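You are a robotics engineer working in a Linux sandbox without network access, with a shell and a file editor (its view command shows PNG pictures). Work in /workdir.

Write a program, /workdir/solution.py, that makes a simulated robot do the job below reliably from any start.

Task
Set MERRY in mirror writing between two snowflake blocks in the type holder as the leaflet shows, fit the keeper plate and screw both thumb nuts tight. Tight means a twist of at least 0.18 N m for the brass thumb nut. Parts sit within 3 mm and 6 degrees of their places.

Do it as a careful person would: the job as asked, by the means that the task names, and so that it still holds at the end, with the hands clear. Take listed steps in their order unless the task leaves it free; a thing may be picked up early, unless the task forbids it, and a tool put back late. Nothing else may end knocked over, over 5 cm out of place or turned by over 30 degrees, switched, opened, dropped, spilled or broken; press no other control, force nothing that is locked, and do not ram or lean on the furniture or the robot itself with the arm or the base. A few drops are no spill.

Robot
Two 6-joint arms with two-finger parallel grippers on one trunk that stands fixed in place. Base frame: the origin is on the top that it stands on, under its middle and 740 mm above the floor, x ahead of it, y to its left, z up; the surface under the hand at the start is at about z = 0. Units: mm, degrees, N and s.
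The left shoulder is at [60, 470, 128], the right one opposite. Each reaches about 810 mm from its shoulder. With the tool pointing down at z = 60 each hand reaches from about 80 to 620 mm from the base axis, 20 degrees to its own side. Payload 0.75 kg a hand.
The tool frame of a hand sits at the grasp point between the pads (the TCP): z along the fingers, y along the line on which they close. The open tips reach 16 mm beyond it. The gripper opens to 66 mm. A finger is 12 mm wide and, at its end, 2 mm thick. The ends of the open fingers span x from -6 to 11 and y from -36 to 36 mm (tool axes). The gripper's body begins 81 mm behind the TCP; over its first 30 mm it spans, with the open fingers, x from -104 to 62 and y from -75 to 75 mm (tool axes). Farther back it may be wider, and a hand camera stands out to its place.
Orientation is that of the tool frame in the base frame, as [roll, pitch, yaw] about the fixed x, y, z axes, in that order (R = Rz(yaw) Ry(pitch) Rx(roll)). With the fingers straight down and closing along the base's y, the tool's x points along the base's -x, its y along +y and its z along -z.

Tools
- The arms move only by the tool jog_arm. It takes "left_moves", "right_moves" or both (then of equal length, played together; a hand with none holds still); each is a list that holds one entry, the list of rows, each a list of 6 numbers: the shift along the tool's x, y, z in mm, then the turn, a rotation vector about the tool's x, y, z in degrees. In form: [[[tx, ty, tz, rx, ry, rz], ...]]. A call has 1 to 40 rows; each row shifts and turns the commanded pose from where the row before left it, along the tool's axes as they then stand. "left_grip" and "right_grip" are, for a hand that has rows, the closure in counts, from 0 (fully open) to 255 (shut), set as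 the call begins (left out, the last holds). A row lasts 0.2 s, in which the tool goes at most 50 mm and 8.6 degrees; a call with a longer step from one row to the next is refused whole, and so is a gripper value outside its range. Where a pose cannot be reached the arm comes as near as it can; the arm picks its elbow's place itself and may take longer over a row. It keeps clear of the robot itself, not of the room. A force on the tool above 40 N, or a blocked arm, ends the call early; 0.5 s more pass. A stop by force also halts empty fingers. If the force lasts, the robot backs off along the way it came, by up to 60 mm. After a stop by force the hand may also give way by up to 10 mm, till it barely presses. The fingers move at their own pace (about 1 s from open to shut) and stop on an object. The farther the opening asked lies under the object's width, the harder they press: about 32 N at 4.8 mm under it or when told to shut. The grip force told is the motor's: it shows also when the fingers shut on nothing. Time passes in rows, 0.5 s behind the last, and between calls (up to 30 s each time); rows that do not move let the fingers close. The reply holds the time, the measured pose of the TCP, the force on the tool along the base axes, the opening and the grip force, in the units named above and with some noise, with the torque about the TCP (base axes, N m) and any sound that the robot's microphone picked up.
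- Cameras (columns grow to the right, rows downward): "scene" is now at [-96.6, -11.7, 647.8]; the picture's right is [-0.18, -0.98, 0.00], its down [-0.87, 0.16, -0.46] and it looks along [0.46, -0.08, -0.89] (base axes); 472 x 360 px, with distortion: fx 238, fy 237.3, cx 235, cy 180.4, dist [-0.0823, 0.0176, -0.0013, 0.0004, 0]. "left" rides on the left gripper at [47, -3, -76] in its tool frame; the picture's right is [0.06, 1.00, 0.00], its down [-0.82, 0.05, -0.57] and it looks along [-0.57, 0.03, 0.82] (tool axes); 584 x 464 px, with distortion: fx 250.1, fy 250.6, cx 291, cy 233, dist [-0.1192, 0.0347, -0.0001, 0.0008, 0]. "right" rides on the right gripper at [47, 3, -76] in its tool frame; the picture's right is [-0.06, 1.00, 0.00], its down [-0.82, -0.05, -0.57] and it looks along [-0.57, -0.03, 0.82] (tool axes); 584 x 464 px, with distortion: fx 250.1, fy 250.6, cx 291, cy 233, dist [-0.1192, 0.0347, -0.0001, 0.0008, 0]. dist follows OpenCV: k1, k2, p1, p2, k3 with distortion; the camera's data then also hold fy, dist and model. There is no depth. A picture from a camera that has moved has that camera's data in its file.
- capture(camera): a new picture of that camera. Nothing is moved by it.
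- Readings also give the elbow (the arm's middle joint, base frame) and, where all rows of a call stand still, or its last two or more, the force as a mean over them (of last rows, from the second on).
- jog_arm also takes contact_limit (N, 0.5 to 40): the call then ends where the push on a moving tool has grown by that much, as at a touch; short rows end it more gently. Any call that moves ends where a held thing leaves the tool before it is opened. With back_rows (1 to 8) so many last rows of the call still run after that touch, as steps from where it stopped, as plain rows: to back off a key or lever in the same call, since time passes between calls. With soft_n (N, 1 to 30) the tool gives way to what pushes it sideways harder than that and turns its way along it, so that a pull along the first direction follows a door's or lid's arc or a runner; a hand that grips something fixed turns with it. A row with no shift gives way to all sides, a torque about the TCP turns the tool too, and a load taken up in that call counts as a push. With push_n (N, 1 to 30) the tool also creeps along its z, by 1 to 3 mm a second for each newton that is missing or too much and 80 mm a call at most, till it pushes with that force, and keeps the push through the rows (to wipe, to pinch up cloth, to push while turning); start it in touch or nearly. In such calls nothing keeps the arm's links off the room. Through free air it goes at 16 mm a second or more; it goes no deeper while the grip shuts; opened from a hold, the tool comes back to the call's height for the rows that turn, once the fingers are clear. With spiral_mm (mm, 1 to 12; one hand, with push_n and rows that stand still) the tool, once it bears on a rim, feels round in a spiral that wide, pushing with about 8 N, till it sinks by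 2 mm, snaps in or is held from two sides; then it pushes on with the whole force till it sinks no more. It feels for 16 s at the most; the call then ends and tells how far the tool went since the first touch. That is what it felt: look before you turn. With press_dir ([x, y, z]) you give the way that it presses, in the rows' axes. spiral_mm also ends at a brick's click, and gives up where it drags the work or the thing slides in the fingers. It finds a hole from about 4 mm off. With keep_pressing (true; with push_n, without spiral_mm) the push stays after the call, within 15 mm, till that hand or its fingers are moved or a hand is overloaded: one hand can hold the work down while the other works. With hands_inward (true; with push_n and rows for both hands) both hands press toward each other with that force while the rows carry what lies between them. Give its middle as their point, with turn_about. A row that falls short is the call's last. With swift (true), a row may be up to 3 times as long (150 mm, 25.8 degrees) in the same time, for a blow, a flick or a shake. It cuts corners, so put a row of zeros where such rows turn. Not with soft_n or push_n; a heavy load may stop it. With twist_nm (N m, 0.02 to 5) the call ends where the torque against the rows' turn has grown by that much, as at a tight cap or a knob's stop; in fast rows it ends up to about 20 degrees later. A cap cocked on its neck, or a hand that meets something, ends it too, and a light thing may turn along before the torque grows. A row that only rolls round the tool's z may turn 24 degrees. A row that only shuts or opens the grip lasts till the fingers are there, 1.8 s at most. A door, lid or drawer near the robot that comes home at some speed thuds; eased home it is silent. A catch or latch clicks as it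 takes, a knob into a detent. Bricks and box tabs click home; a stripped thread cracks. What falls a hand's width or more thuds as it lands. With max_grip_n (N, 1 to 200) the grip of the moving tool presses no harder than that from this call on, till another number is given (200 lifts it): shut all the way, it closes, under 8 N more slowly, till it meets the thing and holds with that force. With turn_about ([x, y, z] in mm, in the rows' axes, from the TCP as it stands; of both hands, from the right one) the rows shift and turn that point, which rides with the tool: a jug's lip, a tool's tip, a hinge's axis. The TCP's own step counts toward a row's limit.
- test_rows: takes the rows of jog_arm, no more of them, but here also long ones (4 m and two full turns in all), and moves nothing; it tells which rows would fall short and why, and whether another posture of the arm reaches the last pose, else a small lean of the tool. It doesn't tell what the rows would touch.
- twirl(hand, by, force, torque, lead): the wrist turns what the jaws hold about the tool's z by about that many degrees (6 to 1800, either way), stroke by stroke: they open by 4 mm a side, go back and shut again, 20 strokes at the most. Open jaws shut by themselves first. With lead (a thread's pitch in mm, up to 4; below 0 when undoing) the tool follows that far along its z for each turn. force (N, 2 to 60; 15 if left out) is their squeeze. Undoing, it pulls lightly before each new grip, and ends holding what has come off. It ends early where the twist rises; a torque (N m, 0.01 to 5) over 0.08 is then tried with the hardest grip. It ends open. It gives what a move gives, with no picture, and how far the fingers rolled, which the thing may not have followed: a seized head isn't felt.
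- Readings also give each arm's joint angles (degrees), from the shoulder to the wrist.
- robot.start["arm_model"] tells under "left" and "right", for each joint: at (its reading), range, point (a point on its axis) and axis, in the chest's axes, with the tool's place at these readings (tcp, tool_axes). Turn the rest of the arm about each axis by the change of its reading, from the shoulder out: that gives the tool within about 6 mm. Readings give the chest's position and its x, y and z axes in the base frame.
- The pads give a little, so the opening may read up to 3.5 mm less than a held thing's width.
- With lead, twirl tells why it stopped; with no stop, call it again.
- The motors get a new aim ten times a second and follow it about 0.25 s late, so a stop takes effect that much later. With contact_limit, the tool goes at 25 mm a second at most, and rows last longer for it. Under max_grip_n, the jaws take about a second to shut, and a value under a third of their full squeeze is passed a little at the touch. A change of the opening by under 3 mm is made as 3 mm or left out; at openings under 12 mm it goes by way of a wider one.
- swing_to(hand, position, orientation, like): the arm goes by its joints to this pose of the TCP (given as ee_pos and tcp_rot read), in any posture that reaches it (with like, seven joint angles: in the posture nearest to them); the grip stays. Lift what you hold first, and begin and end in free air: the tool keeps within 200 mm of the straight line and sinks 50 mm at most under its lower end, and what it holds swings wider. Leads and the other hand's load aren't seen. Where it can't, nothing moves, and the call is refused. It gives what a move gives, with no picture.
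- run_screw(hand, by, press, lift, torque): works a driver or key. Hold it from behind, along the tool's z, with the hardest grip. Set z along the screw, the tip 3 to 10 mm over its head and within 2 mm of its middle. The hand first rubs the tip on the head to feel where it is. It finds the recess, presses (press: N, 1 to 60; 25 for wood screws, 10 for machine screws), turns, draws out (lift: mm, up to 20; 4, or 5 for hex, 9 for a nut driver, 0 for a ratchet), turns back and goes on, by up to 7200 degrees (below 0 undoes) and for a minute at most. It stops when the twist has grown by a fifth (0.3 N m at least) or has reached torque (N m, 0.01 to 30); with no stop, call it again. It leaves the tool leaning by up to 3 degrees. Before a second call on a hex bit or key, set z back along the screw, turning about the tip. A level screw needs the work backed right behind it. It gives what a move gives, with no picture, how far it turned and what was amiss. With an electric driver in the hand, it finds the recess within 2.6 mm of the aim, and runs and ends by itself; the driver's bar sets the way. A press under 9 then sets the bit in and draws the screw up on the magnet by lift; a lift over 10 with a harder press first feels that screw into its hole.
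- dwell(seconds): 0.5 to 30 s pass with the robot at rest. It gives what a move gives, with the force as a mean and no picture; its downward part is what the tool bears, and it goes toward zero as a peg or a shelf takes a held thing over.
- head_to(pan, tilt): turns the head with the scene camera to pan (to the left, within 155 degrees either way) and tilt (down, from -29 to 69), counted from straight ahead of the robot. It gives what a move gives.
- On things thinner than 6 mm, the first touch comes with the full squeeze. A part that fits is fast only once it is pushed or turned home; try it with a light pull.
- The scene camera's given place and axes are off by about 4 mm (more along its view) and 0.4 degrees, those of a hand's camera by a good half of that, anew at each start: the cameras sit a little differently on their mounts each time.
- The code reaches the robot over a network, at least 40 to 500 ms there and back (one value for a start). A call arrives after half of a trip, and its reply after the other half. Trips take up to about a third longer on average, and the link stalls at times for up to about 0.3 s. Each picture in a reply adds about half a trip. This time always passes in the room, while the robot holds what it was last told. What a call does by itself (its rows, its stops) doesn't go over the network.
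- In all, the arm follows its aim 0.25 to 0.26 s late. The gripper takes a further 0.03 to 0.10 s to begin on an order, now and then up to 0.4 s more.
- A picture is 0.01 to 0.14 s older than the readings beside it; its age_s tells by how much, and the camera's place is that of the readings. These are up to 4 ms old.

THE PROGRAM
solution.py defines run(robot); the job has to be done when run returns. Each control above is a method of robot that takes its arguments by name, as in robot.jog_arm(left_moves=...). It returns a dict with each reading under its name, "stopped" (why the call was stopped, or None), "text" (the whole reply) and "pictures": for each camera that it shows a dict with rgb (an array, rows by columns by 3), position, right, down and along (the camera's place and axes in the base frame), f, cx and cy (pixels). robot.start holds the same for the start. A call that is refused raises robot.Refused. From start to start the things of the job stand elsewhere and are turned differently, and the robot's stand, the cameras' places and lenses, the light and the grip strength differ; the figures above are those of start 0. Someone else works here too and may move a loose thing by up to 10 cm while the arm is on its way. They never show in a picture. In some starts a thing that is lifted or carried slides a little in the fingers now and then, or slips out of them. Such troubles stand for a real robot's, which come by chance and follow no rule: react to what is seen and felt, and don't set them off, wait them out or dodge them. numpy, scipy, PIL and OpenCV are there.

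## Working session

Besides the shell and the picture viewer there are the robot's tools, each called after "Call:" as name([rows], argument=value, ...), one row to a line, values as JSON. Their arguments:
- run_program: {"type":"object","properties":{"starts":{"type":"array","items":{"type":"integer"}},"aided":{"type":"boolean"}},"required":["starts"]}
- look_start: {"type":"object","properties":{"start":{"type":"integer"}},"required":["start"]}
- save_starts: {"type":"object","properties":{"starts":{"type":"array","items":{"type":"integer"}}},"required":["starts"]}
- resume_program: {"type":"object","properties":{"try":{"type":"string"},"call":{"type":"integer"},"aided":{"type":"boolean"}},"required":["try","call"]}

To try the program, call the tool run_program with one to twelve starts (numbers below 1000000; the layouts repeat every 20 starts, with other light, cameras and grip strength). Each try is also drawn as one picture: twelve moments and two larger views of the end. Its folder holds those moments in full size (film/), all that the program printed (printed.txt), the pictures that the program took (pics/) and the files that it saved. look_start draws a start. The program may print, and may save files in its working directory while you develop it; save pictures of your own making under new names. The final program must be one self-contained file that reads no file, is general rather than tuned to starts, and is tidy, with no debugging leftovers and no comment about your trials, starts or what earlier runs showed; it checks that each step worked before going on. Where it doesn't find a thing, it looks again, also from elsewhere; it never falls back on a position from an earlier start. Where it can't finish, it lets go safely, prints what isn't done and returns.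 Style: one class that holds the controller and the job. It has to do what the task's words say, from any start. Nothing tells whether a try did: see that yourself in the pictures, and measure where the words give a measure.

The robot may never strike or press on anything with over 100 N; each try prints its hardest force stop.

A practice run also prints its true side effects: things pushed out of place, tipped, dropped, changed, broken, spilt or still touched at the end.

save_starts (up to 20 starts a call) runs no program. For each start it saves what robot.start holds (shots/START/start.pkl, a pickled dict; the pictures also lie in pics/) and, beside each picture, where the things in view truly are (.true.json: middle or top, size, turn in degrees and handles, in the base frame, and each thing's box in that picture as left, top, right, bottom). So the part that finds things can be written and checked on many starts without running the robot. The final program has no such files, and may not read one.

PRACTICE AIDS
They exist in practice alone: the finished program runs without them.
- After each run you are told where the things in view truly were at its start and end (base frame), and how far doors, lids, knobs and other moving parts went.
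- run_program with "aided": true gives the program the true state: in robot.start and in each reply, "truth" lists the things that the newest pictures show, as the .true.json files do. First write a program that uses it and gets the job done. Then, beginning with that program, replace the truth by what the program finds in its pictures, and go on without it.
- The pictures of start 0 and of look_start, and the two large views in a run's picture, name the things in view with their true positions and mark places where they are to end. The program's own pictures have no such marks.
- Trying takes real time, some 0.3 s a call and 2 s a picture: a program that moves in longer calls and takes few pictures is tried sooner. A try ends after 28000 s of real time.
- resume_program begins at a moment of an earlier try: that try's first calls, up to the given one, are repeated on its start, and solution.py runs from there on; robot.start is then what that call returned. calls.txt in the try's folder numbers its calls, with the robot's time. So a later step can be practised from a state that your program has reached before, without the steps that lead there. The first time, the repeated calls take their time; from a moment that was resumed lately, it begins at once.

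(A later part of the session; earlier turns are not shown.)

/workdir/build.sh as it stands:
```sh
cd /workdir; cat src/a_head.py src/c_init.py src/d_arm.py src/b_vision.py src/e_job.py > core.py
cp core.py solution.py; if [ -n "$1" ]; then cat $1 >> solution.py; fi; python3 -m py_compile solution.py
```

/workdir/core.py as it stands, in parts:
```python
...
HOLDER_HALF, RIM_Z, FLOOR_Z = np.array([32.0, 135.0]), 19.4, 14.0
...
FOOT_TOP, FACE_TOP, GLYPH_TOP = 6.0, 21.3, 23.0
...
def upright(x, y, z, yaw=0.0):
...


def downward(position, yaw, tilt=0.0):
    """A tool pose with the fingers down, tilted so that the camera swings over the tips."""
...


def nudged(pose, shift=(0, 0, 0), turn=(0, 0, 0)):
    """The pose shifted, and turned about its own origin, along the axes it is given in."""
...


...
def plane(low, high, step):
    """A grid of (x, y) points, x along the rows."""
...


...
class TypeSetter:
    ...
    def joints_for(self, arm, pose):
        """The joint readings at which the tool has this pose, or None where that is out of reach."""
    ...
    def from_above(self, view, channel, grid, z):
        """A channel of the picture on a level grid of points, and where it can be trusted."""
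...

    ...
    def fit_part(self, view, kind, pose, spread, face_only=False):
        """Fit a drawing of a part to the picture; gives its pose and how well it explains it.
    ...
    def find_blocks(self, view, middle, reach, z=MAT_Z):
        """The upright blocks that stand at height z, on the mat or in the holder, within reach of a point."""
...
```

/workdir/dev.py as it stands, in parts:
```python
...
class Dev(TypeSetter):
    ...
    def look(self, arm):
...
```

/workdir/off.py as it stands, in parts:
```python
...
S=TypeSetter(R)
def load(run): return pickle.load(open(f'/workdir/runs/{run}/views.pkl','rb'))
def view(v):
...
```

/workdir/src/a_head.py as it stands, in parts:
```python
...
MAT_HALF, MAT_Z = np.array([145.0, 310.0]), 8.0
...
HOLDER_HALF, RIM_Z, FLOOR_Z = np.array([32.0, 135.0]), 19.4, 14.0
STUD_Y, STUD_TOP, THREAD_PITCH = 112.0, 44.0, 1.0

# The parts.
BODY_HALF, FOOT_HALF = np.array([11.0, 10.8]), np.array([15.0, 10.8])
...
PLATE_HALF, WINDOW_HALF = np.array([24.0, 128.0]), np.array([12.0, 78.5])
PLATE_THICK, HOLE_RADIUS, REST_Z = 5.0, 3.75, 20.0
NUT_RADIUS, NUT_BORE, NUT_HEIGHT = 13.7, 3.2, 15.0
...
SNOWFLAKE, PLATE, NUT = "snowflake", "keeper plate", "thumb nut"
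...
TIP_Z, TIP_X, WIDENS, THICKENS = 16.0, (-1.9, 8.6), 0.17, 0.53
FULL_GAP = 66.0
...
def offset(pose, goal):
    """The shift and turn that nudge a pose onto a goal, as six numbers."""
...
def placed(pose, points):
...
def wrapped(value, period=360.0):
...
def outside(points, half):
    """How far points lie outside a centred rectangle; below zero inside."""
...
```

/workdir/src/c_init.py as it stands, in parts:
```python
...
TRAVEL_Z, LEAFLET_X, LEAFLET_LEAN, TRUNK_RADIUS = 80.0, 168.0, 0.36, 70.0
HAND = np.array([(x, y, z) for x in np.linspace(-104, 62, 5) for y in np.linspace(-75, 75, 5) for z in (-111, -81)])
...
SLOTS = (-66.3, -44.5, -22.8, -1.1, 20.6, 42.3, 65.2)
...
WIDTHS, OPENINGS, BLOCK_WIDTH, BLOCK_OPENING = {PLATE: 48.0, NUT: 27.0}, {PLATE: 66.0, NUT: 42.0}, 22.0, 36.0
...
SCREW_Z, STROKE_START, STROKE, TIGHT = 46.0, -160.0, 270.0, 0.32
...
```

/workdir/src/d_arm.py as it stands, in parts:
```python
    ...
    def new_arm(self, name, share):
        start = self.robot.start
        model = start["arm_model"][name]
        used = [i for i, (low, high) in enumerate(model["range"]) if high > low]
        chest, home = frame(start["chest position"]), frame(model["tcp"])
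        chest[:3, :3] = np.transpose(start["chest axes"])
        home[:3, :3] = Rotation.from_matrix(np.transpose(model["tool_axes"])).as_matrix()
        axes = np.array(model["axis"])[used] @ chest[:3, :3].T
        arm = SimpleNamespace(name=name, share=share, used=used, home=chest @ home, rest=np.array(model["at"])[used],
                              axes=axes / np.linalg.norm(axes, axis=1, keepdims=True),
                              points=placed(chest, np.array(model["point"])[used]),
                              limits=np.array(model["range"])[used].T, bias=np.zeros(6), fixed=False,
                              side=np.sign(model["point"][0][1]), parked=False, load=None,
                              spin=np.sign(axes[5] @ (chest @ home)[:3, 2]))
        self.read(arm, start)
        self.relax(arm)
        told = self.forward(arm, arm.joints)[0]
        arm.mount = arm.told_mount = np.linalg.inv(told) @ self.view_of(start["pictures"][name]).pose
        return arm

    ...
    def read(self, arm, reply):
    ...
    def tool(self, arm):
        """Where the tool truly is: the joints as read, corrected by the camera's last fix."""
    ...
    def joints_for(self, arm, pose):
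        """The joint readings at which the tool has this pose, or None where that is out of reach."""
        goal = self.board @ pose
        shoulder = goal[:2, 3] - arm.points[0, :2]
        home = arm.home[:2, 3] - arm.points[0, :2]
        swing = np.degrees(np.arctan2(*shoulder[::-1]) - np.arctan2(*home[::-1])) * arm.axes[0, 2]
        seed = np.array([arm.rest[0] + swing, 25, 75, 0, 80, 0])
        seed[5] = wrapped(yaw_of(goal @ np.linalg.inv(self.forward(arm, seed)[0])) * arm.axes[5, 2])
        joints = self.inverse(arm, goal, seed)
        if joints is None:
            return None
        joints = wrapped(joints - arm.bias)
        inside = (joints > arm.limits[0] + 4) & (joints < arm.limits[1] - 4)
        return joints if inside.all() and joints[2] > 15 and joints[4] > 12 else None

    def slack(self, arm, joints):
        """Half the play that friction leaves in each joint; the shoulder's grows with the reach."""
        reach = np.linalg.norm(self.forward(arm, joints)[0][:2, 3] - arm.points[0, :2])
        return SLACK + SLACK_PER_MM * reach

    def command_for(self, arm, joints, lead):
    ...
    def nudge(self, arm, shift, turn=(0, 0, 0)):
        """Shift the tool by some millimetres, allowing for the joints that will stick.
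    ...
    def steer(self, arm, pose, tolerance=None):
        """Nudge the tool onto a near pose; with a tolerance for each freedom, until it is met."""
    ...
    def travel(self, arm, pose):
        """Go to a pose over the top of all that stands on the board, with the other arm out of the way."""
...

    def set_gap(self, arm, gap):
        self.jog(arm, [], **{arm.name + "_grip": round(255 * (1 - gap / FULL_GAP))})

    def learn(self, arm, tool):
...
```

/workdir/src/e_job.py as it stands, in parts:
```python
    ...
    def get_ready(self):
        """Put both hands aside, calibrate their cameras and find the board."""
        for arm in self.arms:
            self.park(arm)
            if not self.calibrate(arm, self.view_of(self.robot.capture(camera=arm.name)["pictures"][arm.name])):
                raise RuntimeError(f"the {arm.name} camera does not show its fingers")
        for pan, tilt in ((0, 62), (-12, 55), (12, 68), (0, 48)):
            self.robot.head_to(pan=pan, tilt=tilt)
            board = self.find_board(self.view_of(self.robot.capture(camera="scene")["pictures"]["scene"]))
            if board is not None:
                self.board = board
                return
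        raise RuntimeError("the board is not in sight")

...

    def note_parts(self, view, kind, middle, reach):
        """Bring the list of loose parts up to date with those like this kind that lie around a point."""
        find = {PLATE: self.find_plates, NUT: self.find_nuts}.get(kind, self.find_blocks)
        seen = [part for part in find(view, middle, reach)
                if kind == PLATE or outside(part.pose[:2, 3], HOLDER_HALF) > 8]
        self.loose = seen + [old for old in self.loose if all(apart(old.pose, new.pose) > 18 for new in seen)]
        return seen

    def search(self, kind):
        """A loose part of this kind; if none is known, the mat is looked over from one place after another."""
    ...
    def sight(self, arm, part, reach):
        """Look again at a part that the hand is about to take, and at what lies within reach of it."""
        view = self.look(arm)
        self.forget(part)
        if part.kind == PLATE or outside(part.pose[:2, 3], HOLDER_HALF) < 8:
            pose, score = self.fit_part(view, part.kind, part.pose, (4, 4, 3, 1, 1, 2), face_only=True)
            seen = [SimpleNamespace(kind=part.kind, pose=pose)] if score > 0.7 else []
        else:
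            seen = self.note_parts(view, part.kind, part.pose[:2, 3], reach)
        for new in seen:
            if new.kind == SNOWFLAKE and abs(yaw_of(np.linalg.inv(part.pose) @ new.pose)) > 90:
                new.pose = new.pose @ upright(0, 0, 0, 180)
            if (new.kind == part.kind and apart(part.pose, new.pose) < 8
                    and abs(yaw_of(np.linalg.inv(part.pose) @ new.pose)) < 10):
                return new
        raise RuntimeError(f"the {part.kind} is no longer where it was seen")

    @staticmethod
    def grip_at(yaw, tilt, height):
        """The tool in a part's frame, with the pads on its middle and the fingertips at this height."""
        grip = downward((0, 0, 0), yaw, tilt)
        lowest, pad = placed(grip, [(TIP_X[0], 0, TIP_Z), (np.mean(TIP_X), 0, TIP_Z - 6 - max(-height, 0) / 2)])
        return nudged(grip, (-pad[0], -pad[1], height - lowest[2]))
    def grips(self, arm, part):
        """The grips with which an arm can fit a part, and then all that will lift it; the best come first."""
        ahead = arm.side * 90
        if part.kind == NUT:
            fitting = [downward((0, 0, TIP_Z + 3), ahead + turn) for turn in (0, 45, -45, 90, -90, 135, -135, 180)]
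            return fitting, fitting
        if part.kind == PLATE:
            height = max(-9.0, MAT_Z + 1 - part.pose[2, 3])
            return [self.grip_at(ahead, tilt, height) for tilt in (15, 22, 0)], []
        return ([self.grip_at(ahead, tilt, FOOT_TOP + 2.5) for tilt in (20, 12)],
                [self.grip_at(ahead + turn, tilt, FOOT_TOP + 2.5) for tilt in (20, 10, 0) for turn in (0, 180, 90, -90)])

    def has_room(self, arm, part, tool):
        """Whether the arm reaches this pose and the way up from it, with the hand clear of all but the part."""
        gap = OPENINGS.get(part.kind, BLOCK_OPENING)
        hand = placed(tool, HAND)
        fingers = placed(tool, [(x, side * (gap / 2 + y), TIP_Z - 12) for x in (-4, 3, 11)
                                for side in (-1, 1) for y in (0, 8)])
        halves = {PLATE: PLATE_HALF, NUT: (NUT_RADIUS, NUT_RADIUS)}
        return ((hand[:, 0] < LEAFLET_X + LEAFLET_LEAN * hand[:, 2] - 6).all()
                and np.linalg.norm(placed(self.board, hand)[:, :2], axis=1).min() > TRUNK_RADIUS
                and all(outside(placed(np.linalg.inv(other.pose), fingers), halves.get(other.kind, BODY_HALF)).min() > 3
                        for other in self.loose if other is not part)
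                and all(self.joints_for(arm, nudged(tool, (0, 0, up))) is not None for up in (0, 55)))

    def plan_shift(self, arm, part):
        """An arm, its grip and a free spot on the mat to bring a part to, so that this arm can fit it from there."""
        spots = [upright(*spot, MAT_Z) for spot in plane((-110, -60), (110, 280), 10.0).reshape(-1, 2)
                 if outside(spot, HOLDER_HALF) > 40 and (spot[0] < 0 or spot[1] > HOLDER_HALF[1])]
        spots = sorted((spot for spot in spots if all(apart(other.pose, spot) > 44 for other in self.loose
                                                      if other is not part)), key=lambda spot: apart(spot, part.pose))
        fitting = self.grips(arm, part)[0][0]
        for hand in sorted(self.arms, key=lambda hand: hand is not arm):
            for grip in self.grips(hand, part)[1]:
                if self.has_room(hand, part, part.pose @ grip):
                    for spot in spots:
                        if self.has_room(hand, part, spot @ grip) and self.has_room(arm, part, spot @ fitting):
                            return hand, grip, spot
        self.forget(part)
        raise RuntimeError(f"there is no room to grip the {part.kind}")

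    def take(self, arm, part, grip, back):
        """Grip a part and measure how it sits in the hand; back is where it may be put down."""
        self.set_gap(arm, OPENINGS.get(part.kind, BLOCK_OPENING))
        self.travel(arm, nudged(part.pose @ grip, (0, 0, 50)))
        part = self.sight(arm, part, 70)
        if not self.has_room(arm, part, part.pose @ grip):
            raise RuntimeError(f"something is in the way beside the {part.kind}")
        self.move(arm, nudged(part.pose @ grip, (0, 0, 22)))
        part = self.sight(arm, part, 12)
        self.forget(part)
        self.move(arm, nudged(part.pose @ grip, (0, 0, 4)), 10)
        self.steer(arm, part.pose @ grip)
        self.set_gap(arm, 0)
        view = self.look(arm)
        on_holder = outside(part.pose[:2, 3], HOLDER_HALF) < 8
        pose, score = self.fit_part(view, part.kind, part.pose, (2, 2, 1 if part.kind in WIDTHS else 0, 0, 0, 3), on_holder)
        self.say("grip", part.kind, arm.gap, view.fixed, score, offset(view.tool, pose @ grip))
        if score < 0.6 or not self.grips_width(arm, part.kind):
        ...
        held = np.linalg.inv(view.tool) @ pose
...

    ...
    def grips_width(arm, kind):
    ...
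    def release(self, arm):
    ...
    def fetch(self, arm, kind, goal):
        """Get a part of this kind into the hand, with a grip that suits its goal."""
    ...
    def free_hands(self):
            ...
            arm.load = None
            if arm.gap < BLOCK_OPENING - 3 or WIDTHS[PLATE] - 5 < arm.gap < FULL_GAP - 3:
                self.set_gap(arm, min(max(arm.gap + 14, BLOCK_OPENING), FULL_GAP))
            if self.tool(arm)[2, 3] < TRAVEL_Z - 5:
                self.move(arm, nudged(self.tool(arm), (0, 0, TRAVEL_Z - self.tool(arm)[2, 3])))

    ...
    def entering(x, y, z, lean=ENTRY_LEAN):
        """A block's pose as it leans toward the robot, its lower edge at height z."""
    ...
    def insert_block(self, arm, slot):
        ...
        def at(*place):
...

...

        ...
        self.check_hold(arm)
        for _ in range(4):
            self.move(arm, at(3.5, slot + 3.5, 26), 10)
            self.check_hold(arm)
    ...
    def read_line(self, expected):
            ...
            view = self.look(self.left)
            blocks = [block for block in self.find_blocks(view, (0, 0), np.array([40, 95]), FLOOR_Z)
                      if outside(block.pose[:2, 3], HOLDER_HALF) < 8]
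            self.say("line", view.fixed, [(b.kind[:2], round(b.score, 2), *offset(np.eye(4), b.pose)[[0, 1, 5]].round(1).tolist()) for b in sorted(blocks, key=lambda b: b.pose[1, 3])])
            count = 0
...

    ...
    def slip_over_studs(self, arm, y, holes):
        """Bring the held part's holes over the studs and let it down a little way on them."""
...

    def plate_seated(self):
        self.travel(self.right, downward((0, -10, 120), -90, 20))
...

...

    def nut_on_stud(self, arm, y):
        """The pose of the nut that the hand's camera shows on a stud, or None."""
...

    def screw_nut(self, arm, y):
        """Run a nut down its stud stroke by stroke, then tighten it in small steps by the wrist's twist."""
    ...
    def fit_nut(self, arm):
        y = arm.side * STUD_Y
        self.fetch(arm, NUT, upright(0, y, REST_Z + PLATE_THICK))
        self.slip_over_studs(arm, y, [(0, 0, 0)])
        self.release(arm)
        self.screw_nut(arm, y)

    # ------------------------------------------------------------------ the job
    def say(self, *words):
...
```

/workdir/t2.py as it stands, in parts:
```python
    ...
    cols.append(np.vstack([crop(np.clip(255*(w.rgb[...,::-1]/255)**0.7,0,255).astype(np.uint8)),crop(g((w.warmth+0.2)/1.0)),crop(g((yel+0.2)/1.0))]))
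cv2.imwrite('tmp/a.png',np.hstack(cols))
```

```bash
cd /workdir && cat > o1.py <<'E'
from off import *
V=load('019_start20')
ims=[]
for i,z in ((95,20),(97,20),(99,20),(101,20)):
    v=V[i]; w=view(v); print(i,v['pose'][:3,3],v['fixed'])
    g=plane((-150,-260),(160,160),0.7)
    im,ok=S.from_above(w,w.rgb,g,z); im=(im*1.5).clip(0,255)
    im=np.ascontiguousarray(im[::-1,::-1,::-1].astype(np.uint8))
    def P(x,y): return (int((160-y)/0.7),int((160-x)/0.7))
    for x in range(-140,160,20): cv2.putText(im,str(x),P(x,160),0,0.35,(0,255,255),1)
    for y in range(-240,160,40): cv2.putText(im,str(y),P(150,y),0,0.35,(0,255,255),1); cv2.line(im,P(160,y),P(140,y),(0,255,255))
    ims.append(im)
cv2.imwrite('tmp/a.png',np.vstack([np.hstack(ims[:2]),np.hstack(ims[2:])]))
E
python3 o1.py
```

```text
95 [  64.52 -333.25  223.03] True
97 [  62.92 -232.84  222.61] True
99 [  63.5  -129.77  221.74] True
101 [ 62.41 135.93 229.26] True
```

View /workdir/tmp/a.png

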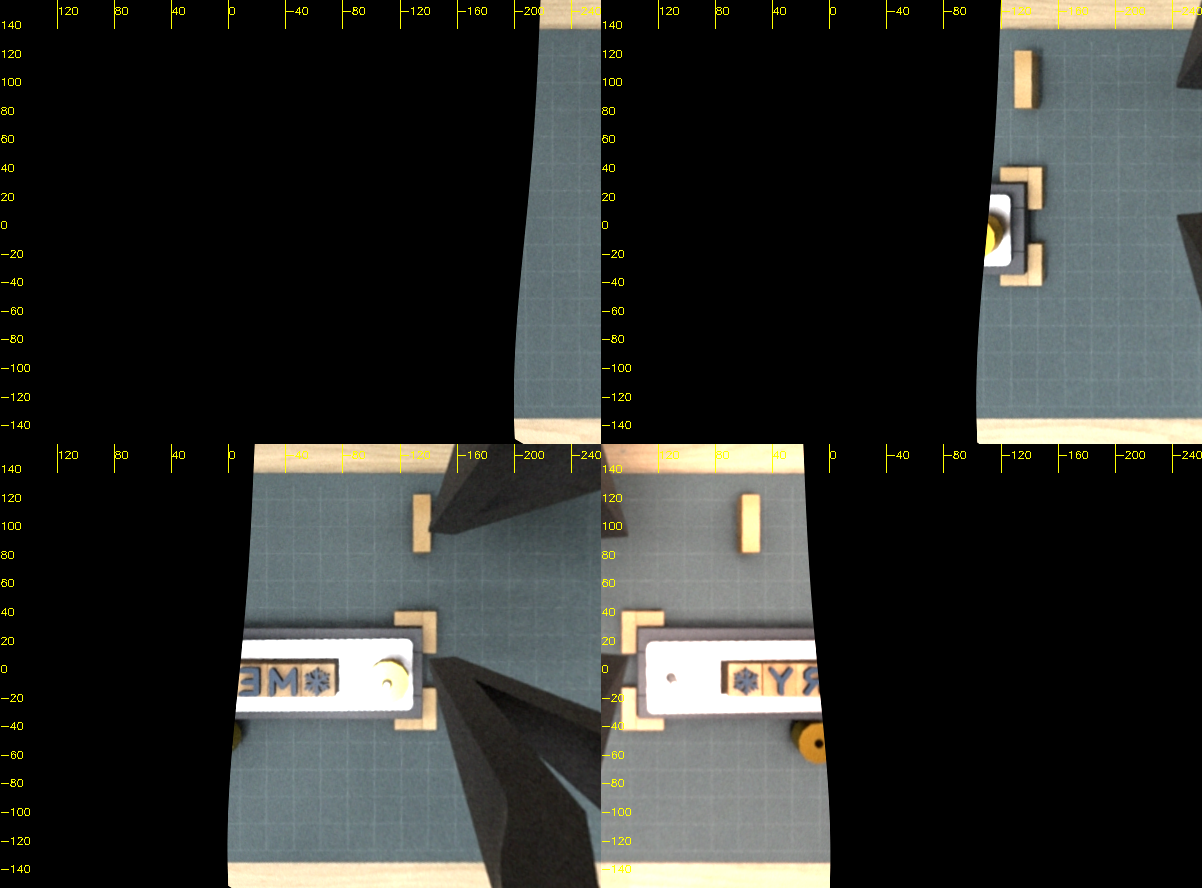

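```bash
cd /workdir && grep -h "holes\|TROUBLE\|grip thumb\|grip keeper" runs/017_start1/out.txt | cut -c1-110 | head -50; python3 - <<'E'
from off import *
print(S.left.limits, S.right.limits)
for b in ((250,-60),(300,-60),(350,-10)):
    S.board=upright(*b,0)
    for arm,p in ((S.left,(-86,-46,80)),(S.left,(-80,30,30)),(S.right,(0,112,46)),(S.right,(0,112,100)),(S.right,(-80,30,30)),(S.left,(0,-66,40)),(S.left,(0,112,46))):
        pose=downward(p,arm.side*90)
        g=S.board@pose; 
        print(b,arm.name,p,S.joints_for(arm,pose))
E
```

```text
[215 v58] grip keeper plate 47.30 True 0.98 [-0.1 -0.7 -0.1 -0.4 -0.1 -0.3]
[221 v60]   holes [[-0.1, 0.2, 4.7], [-0.3, 0.2, 5.2]] False 0
[223 v61]   holes [[-0.4, -0.2, 0.6], [-0.4, -0.2, 1.0]] True 0
[225 v62]   holes [[-0.2, -0.0, -3.0], [-0.3, -0.0, -3.1]] True 0
[227 v63]   holes [[0.4, 0.6, -6.7], [0.3, 0.6, -6.2]] True 0
[244 v68] grip thumb nut 27.00 True 0.90 [-0.1  1.2  1.1  0.2  0.  -0.4]
[249 v70]   holes [[-0.8, -0.5, 4.5]] False 0
[251 v71]   holes [[-0.6, -0.0, 1.6]] False 0
[253 v72]   holes [[0.3, 0.9, -1.9]] True 0
[255 v73]   holes [[0.6, 0.8, -3.8]] True 0
[257 v74]   holes [[0.3, 0.2, -7.1]] True 0
[345 v87] grip thumb nut 27.00 True 0.79 [-0.1  0.6  1.2 -0.1 -0.1 -0.2]
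[363 v91] grip thumb nut 27.00 True 0.82 [-0.2 -0.1  0.7 -0.6 -0.2  0. ]
[368 v93]   holes [[-0.3, -0.3, 7.5]] False 0
[370 v94]   holes [[-0.9, 0.6, 3.2]] True 0
[372 v95]   holes [[-0.4, 0.6, -1.0]] True 0
[374 v96]   holes [[0.4, -0.2, -4.1]] True 1
[414 v100] TROUBLE the thumb nut is not on its stud
[414 v100] TROUBLE the left arm cannot reach [ 64. 159.  80.]
[414 v100] TROUBLE the left arm cannot reach [ 64. 159.  80.]
[414 v100] TROUBLE the left arm cannot reach [ 64. 159.  80.]
[414 v100] TROUBLE the left arm cannot reach [ 64. 159.  80.]
[414 v100] TROUBLE the left arm cannot reach [ 64. 159.  80.]
[414 v100] TROUBLE the left arm cannot reach [ 64. 159.  80.]
[414 v100] TROUBLE the left arm cannot reach [ 64. 159.  80.]
[414 v100] TROUBLE the left arm cannot reach [ 64. 159.  80.]
[414 v100] TROUBLE the left arm cannot reach [ 64. 159.  80.]
[414 v100] TROUBLE the left arm cannot reach [ 64. 159.  80.]
[414 v100] TROUBLE the left arm cannot reach [ 64. 159.  80.]
[414 v100] TROUBLE the left arm cannot reach [ 64. 159.  80.]
[414 v100] TROUBLE the left arm cannot reach [ 64. 159.  80.]
[414 v100] TROUBLE the left arm cannot reach [ 64. 159.  80.]
[414 v100] TROUBLE the left arm cannot reach [ 64. 159.  80.]
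[[-175. -104.    2. -175. -105. -175.]
 [ 175.   70.  178.  175.  126.  175.]] [[-175. -104.    2. -175. -105. -175.]
 [ 175.   70.  178.  175.  126.  175.]]
(250, -60) left (-86, -46, 80) [ 79.79  60.32  19.13   0.01 100.51 169.75]
(250, -60) left (-80, 30, 30) [ 77.62  37.29  72.34   0.01  70.32 167.58]
(250, -60) right (0, 112, 46) [ 70.01  46.59  52.06   0.01  81.3  159.96]
(250, -60) right (0, 112, 100) [ 70.01  45.42  43.9    0.01  90.65 159.96]
(250, -60) right (-80, 30, 30) [ 75.98  26.69  91.04   0.01  62.24 165.93]
(250, -60) left (0, -66, 40) None
(250, -60) left (0, 112, 46) [ 65.58  26.26  88.35   0.02  65.35 155.53]
(300, -60) left (-86, -46, 80) None
(300, -60) left (-80, 30, 30) [ 72.28  40.    67.42   0.01  72.55 162.23]
(300, -60) right (0, 112, 46) [ 65.32  52.78  40.34   0.02  86.84 155.27]
(300, -60) right (0, 112, 100) [ 65.32  53.97  27.71   0.02  98.28 155.27]
(300, -60) right (-80, 30, 30) [ 70.03  29.19  86.73   0.01  64.05 159.98]
(300, -60) left (0, -66, 40) None
(300, -60) left (0, 112, 46) [ 60.16  30.36  81.36   0.02  68.24 150.11]
(350, -10) left (-86, -46, 80) [ 68.83  48.41  42.14   0.01  89.42 158.78]
(350, -10) left (-80, 30, 30) [ 65.01  34.29  77.75   0.02  67.93 154.96]
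(350, -10) right (0, 112, 46) None
(350, -10) right (0, 112, 100) None
(350, -10) right (-80, 30, 30) [ 66.81  41.84  64.03   0.02  74.09 156.76]
(350, -10) left (0, -66, 40) None
(350, -10) left (0, 112, 46) [ 51.78  27.91  85.56   0.03  66.5  141.72]
```

```bash
cd /workdir && python3 - <<'E'
from off import *
for b in ((250,-60),(300,-60),(350,-10)):
    S.board=upright(*b,0)
    for tilt in (20,12):
      grip=S.grip_at(90,tilt,FOOT_TOP+2.5)
      for up in (0,55):
        print(b,tilt,up,[None if (j:=S.joints_for(S.left,nudged(S.entering(0,SLOTS[0],FLOOR_Z)@grip,(0,-d,up)))) is None else int(j[2]) for d in (0,5,10,15,20,30,40)])
    grip=S.grip_at(-90,15,-9)
    for name,p in (('plate rest',upright(105,-40,20)),('plate goal',upright(0,0,31))):
      print(b,name,[[None if (j:=S.joints_for(S.right,nudged(p@grip,(0,d,up)))) is None else int(j[2]) for d in (0,10,20,40)] for up in (0,55)])
    print(S.joints_for(S.left,downward((0,5,100),90,20)),S.joints_for(S.right,downward((0,-10,120),-90,20)))
E
```

```text
(250, -60) 20 0 [57, 55, 53, 50, 47, 41, 34]
(250, -60) 20 55 [51, 49, 46, 43, 39, 31, 15]
(250, -60) 12 0 [42, 38, 34, 29, 23, None, None]
(250, -60) 12 55 [31, 26, 15, None, None, None, None]
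(250, -60) plate rest [[98, 96, 93, 89], [93, 91, 89, 85]]
(250, -60) plate goal [[104, 102, 100, 95], [100, 98, 95, 91]]
[ 67.44  30.24  73.16   8.89  58.3  153.94] [ 60.21   8.35 102.85  12.49  51.91 143.9 ]
(300, -60) 20 0 [48, 46, 43, 39, 36, 26, None]
(300, -60) 20 55 [41, 37, 33, 28, 22, None, None]
(300, -60) 12 0 [27, 18, None, None, None, None, None]
(300, -60) 12 55 [None, None, None, None, None, None, None]
(300, -60) plate rest [[87, 85, 83, 79], [83, 81, 79, 74]]
(300, -60) plate goal [[98, 95, 93, 88], [93, 91, 89, 84]]
[ 62.3   34.84  65.25  10.35  62.4  148.87] [ 54.12  13.12  96.13  14.17  55.12 137.54]
(350, -10) 20 0 [60, 58, 56, 54, 52, 46, 41]
(350, -10) 20 55 [54, 52, 49, 47, 44, 38, 30]
(350, -10) 12 0 [47, 44, 41, 38, 34, 24, None]
(350, -10) 12 55 [38, 35, 30, 25, None, None, None]
(350, -10) plate rest [[63, 60, 57, 49], [57, 54, 50, 42]]
(350, -10) plate goal [[77, 74, 71, 65], [72, 69, 66, 59]]
[ 54.53  31.25  71.45  13.09  61.4  139.81] [ 52.78  26.22  75.92  13.53  62.33 138.07]
```

```bash
cd /workdir && python3 - <<'E'
def sub(path, old, new):
    s=open(path).read(); assert s.count(old)==1, (path, old, s.count(old)); open(path,'w').write(s.replace(old,new))
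sub('src/d_arm.py','''        joints = wrapped(joints - arm.bias)
        inside = (joints > arm.limits[0] + 4) & (joints < arm.limits[1] - 4)
        return joints if inside.all() and joints[2] > 15 and joints[4] > 12 else None
''','''        joints = wrapped(joints - arm.bias)
        return joints if ((joints > arm.limits[0]) & (joints < arm.limits[1])).all() else None

    def reaches(self, arm, pose):
        """Whether the arm has this pose well away from its joints' ends and from a stretched elbow or wrist."""
        joints = self.joints_for(arm, pose)
        return (joints is not None and joints[2] > 15 and joints[4] > 12
                and np.abs(joints - arm.limits).min() > 4)
''')
sub('src/d_arm.py','''    def set_gap(self, arm, gap):
''','''    def set_gap(self, arm, gap):
        arm.shut = gap == 0
''')
sub('src/d_arm.py','parked=False, load=None,','parked=False, shut=False, load=None,')
sub('src/a_head.py','''STUD_Y, STUD_TOP, THREAD_PITCH = 112.0, 44.0, 1.0
''','''STUD_Y, STUD_TOP = 112.0, 44.0

# What is fixed to the board, as middles and half sizes: the holder, its stops and the plate's rests.
FIXTURES = [((0, 0), HOLDER_HALF), ((0, 130), (42, 15)), ((0, -130), (42, 15)),
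            ((105, 55), (20, 6)), ((105, -135), (20, 6))]
''')
s=open('src/e_job.py').read()
a=s.index('    def has_room'); b=s.index('    def plan_shift')
s=s[:a]+'''    def has_room(self, arm, part, tool, spare=10.0):
        """Whether the arm reaches this pose and the way up from it, with the hand clear of all but the part.

        Spare is the reach in mm that must be left over; the fingers need a third of it around them.
        """
        gap = OPENINGS.get(part.kind, BLOCK_OPENING)
        hand = placed(tool, HAND)
        fingers = placed(tool, [(x, side * (gap / 2 + y), TIP_Z - 12) for x in (-4, 3, 11)
                                for side in (-1, 1) for y in (0, 8)])
        halves = {PLATE: PLATE_HALF, NUT: (NUT_RADIUS, NUT_RADIUS)}
        things = [(other.pose, halves.get(other.kind, BODY_HALF)) for other in self.loose if other is not part]
        if placed(tool, (TIP_X[0], 0, TIP_Z))[2] < RIM_Z + 1:
            things += [(upright(*middle, 0), half) for middle, half in FIXTURES]
        return ((hand[:, 0] < LEAFLET_X + LEAFLET_LEAN * hand[:, 2] - 6).all()
                and np.linalg.norm(placed(self.board, hand)[:, :2], axis=1).min() > TRUNK_RADIUS
                and all(outside(placed(np.linalg.inv(pose), fingers), half).min() > spare / 3 for pose, half in things)
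                and all(self.reaches(arm, nudged(tool, (0, -arm.side * spare, up))) for up in (0, 55)))

'''+s[b:]
a=s.index('    def plate_seated'); b=s.index('    def nut_on_stud')
s=s[:a]+'''    def plate_on_holder(self, arm):
        """The pose of the plate where it lies on the holder or hangs on the studs, or None."""
        self.travel(arm, downward((0, -10, 120), arm.side * 90, 20))
        view = self.look(arm)
        if not view.fixed:
            raise RuntimeError("the holder cannot be made out")
        pose, score = max((self.fit_part(view, PLATE, upright(0, 0, z), (2, 2, 3, 2, 2, 1))
                           for z in np.linspace(REST_Z, STUD_TOP, 4)), key=lambda fit: fit[1])
        self.say("plate", score, offset(upright(0, 0, REST_Z), pose))
        return pose if score > 0.7 else None

    def fit_plate(self):
        """Lay the plate over the studs; where it does not sink onto the holder, it is lifted and laid anew."""
        arm = self.right
        for _ in range(4):
            pose = self.plate_on_holder(arm)
            if pose is not None:
                self.loose = [part for part in self.loose if part.kind != PLATE]
                if (np.abs(offset(upright(0, 0, REST_Z), pose)) < (2, 2, 1.5, 1, 3, 1.5)).all():
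                    return
                self.loose.append(SimpleNamespace(kind=PLATE, pose=pose))
            self.fetch(arm, PLATE, upright(0, 0, REST_Z + 12))
            self.slip_over_studs(arm, 0, [(0, -STUD_Y, 0), (0, STUD_Y, 0)])
            for _ in range(3):
                plate = (self.tool(arm) @ arm.load.held)[:3, 3]
                fall = min(placed(self.tool(arm), (TIP_X[0], 0, TIP_Z))[2] - RIM_Z - 2, plate[2] - REST_Z)
                if fall > 1.5:
                    self.nudge(arm, (*-plate[:2], -min(fall, 5)))
            self.say("  release", offset(np.eye(4), self.tool(arm) @ arm.load.held))
            self.release(arm)
        raise RuntimeError("the keeper plate does not lie on the holder")

'''+s[b:]
open('src/e_job.py','w').write(s)
sub('src/e_job.py','''        y = arm.side * STUD_Y
        self.fetch(arm, NUT, upright(0, y, REST_Z + PLATE_THICK))
        self.slip_over_studs(arm, y, [(0, 0, 0)])
        self.release(arm)
        self.screw_nut(arm, y)
''','''        """Put a nut on the stud at this arm's side, unless one is there, and screw it tight."""
        y = arm.side * STUD_Y
        self.set_gap(arm, OPENINGS[NUT])
        self.travel(arm, downward((0, y, SCREW_Z + 20), arm.side * 90))
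        if self.nut_on_stud(arm, y) is None:
            self.fetch(arm, NUT, upright(0, y, REST_Z + PLATE_THICK))
            self.slip_over_studs(arm, y, [(0, 0, 0)])
            self.release(arm)
        self.screw_nut(arm, y)
''')
sub('src/e_job.py','''            height = max(-9.0, MAT_Z + 1 - part.pose[2, 3])
''','''            ground = RIM_Z + 0.5 if self.on_holder(part) else MAT_Z
            height = max(-9.0, ground + 1 - part.pose[2, 3])
''')
sub('src/e_job.py','''        if not self.has_room(arm, part, part.pose @ grip):
            raise''','''        if not self.has_room(arm, part, part.pose @ grip, 3):
            raise''')
sub('src/e_job.py','''        seen = [part for part in find(view, middle, reach)
                if kind == PLATE or outside(part.pose[:2, 3], HOLDER_HALF) > 8]
''','''        seen = [part for part in find(view, middle, reach) if kind == PLATE or not self.on_holder(part)]
''')
sub('src/e_job.py','''        if part.kind == PLATE or outside(part.pose[:2, 3], HOLDER_HALF) < 8:
''','''        if part.kind == PLATE or self.on_holder(part):
''')
sub('src/e_job.py','''        on_holder = outside(part.pose[:2, 3], HOLDER_HALF) < 8
        pose, score = self.fit_part(view, part.kind, part.pose, (2, 2, 1 if part.kind in WIDTHS else 0, 0, 0, 3), on_holder)
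''','''        spread = (2, 2, 1 if part.kind in WIDTHS else 0, 0, 0, 3)
        pose, score = self.fit_part(view, part.kind, part.pose, spread, self.on_holder(part))
''')
sub('src/e_job.py','''            blocks = [block for block in self.find_blocks(view, (0, 0), np.array([40, 95]), FLOOR_Z)
                      if outside(block.pose[:2, 3], HOLDER_HALF) < 8]
''','''            blocks = list(filter(self.on_holder, self.find_blocks(view, (0, 0), np.array([40, 95]), FLOOR_Z)))
''')
sub('src/e_job.py','''    def note_parts(self''','''    @staticmethod
    def on_holder(part):
        return outside(part.pose[:2, 3], HOLDER_HALF) < 8

    def note_parts(self''')
sub('src/e_job.py','''            if arm.gap < BLOCK_OPENING - 3 or WIDTHS[PLATE] - 5 < arm.gap < FULL_GAP - 3:
                self.set_gap(arm, min(max(arm.gap + 14, BLOCK_OPENING), FULL_GAP))
''','''            if arm.shut:
                self.set_gap(arm, np.clip(arm.gap + 14, BLOCK_OPENING, FULL_GAP))
''')
sub('src/e_job.py','''            self.set_gap(arm, 0)
            if nut[2, 3]''','''            self.set_gap(arm, 0)
            if not self.grips_width(arm, NUT):
                raise RuntimeError("the fingers have missed the thumb nut on its stud")
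            if nut[2, 3]''')
sub('src/e_job.py','''                self.board = board
                return
''','''                self.board = board
                return self.search(PLATE)
''')
sub('src/e_job.py','''calibrate their cameras and find the board."""''','''calibrate their cameras, and find the board and the plate, which may be in the way."""''')
sub('src/e_job.py','for _ in range(4):\n                self.steer(arm, at(-0.8','for _ in range(5):\n                self.steer(arm, at(-0.8')
E
sh build.sh dev.py; python3 - <<'E'
from off import *
# relay plan per layout
for b in ((250,-60),(300,-60),(350,-10)):
    S.board=upright(*b,0); S.loose=[]
    t=time.time(); h,g,sp=S.plan_shift(S.left,SimpleNamespace(kind=NUT,pose=upright(30,-215,8))); print(b,h.name,sp[:2,3],time.time()-t, S.joints_for(S.left,sp@S.grips(S.left,SimpleNamespace(kind=NUT))[0][0]))
    for x,y in ((-86,156),(-86,208),(-86,260),(100,208),(100,260),(38,260),(100,156)):
        p=SimpleNamespace(kind='M',pose=upright(x,y,8)); print([S.has_room(S.left,p,p.pose@g) and S.has_room(S.left,p,upright(0,SLOTS[0],FLOOR_Z)@g) for g in S.grips(S.left,p)[0]],end=' ')
    p=SimpleNamespace(kind=PLATE,pose=upright(105,-40,20)); print('\n plate',[(S.has_room(S.right,p,p.pose@g), S.has_room(S.right,p,upright(0,0,32)@g)) for g in S.grips(S.right,p)[0]])
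E
```

```text
(250, -60) right [-80. -30.] 0.6091735363006592 [ 78.91  51.97  45.52   0.01  82.46 168.87]
[True, False] [True, False] [True, False] [True, False] [True, False] [True, False] [True, False] 
 plate [(True, True), (True, True), (True, True)]
(300, -60) right [-80. -20.] 0.4737682342529297 [ 73.81  52.67  44.18   0.01  83.11 163.76]
[True, False] [True, False] [True, False] [True, False] [True, False] [True, False] [True, False] 
 plate [(True, True), (True, True), (True, True)]
(350, -10) right [-90. -60.] 0.28368639945983887 [ 69.7   53.74  42.13   0.01  84.1  159.65]
[True, False] [True, False] [True, False] [True, False] [True, False] [True, False] [True, False] 
 plate [(True, True), (True, True), (True, True)]
```

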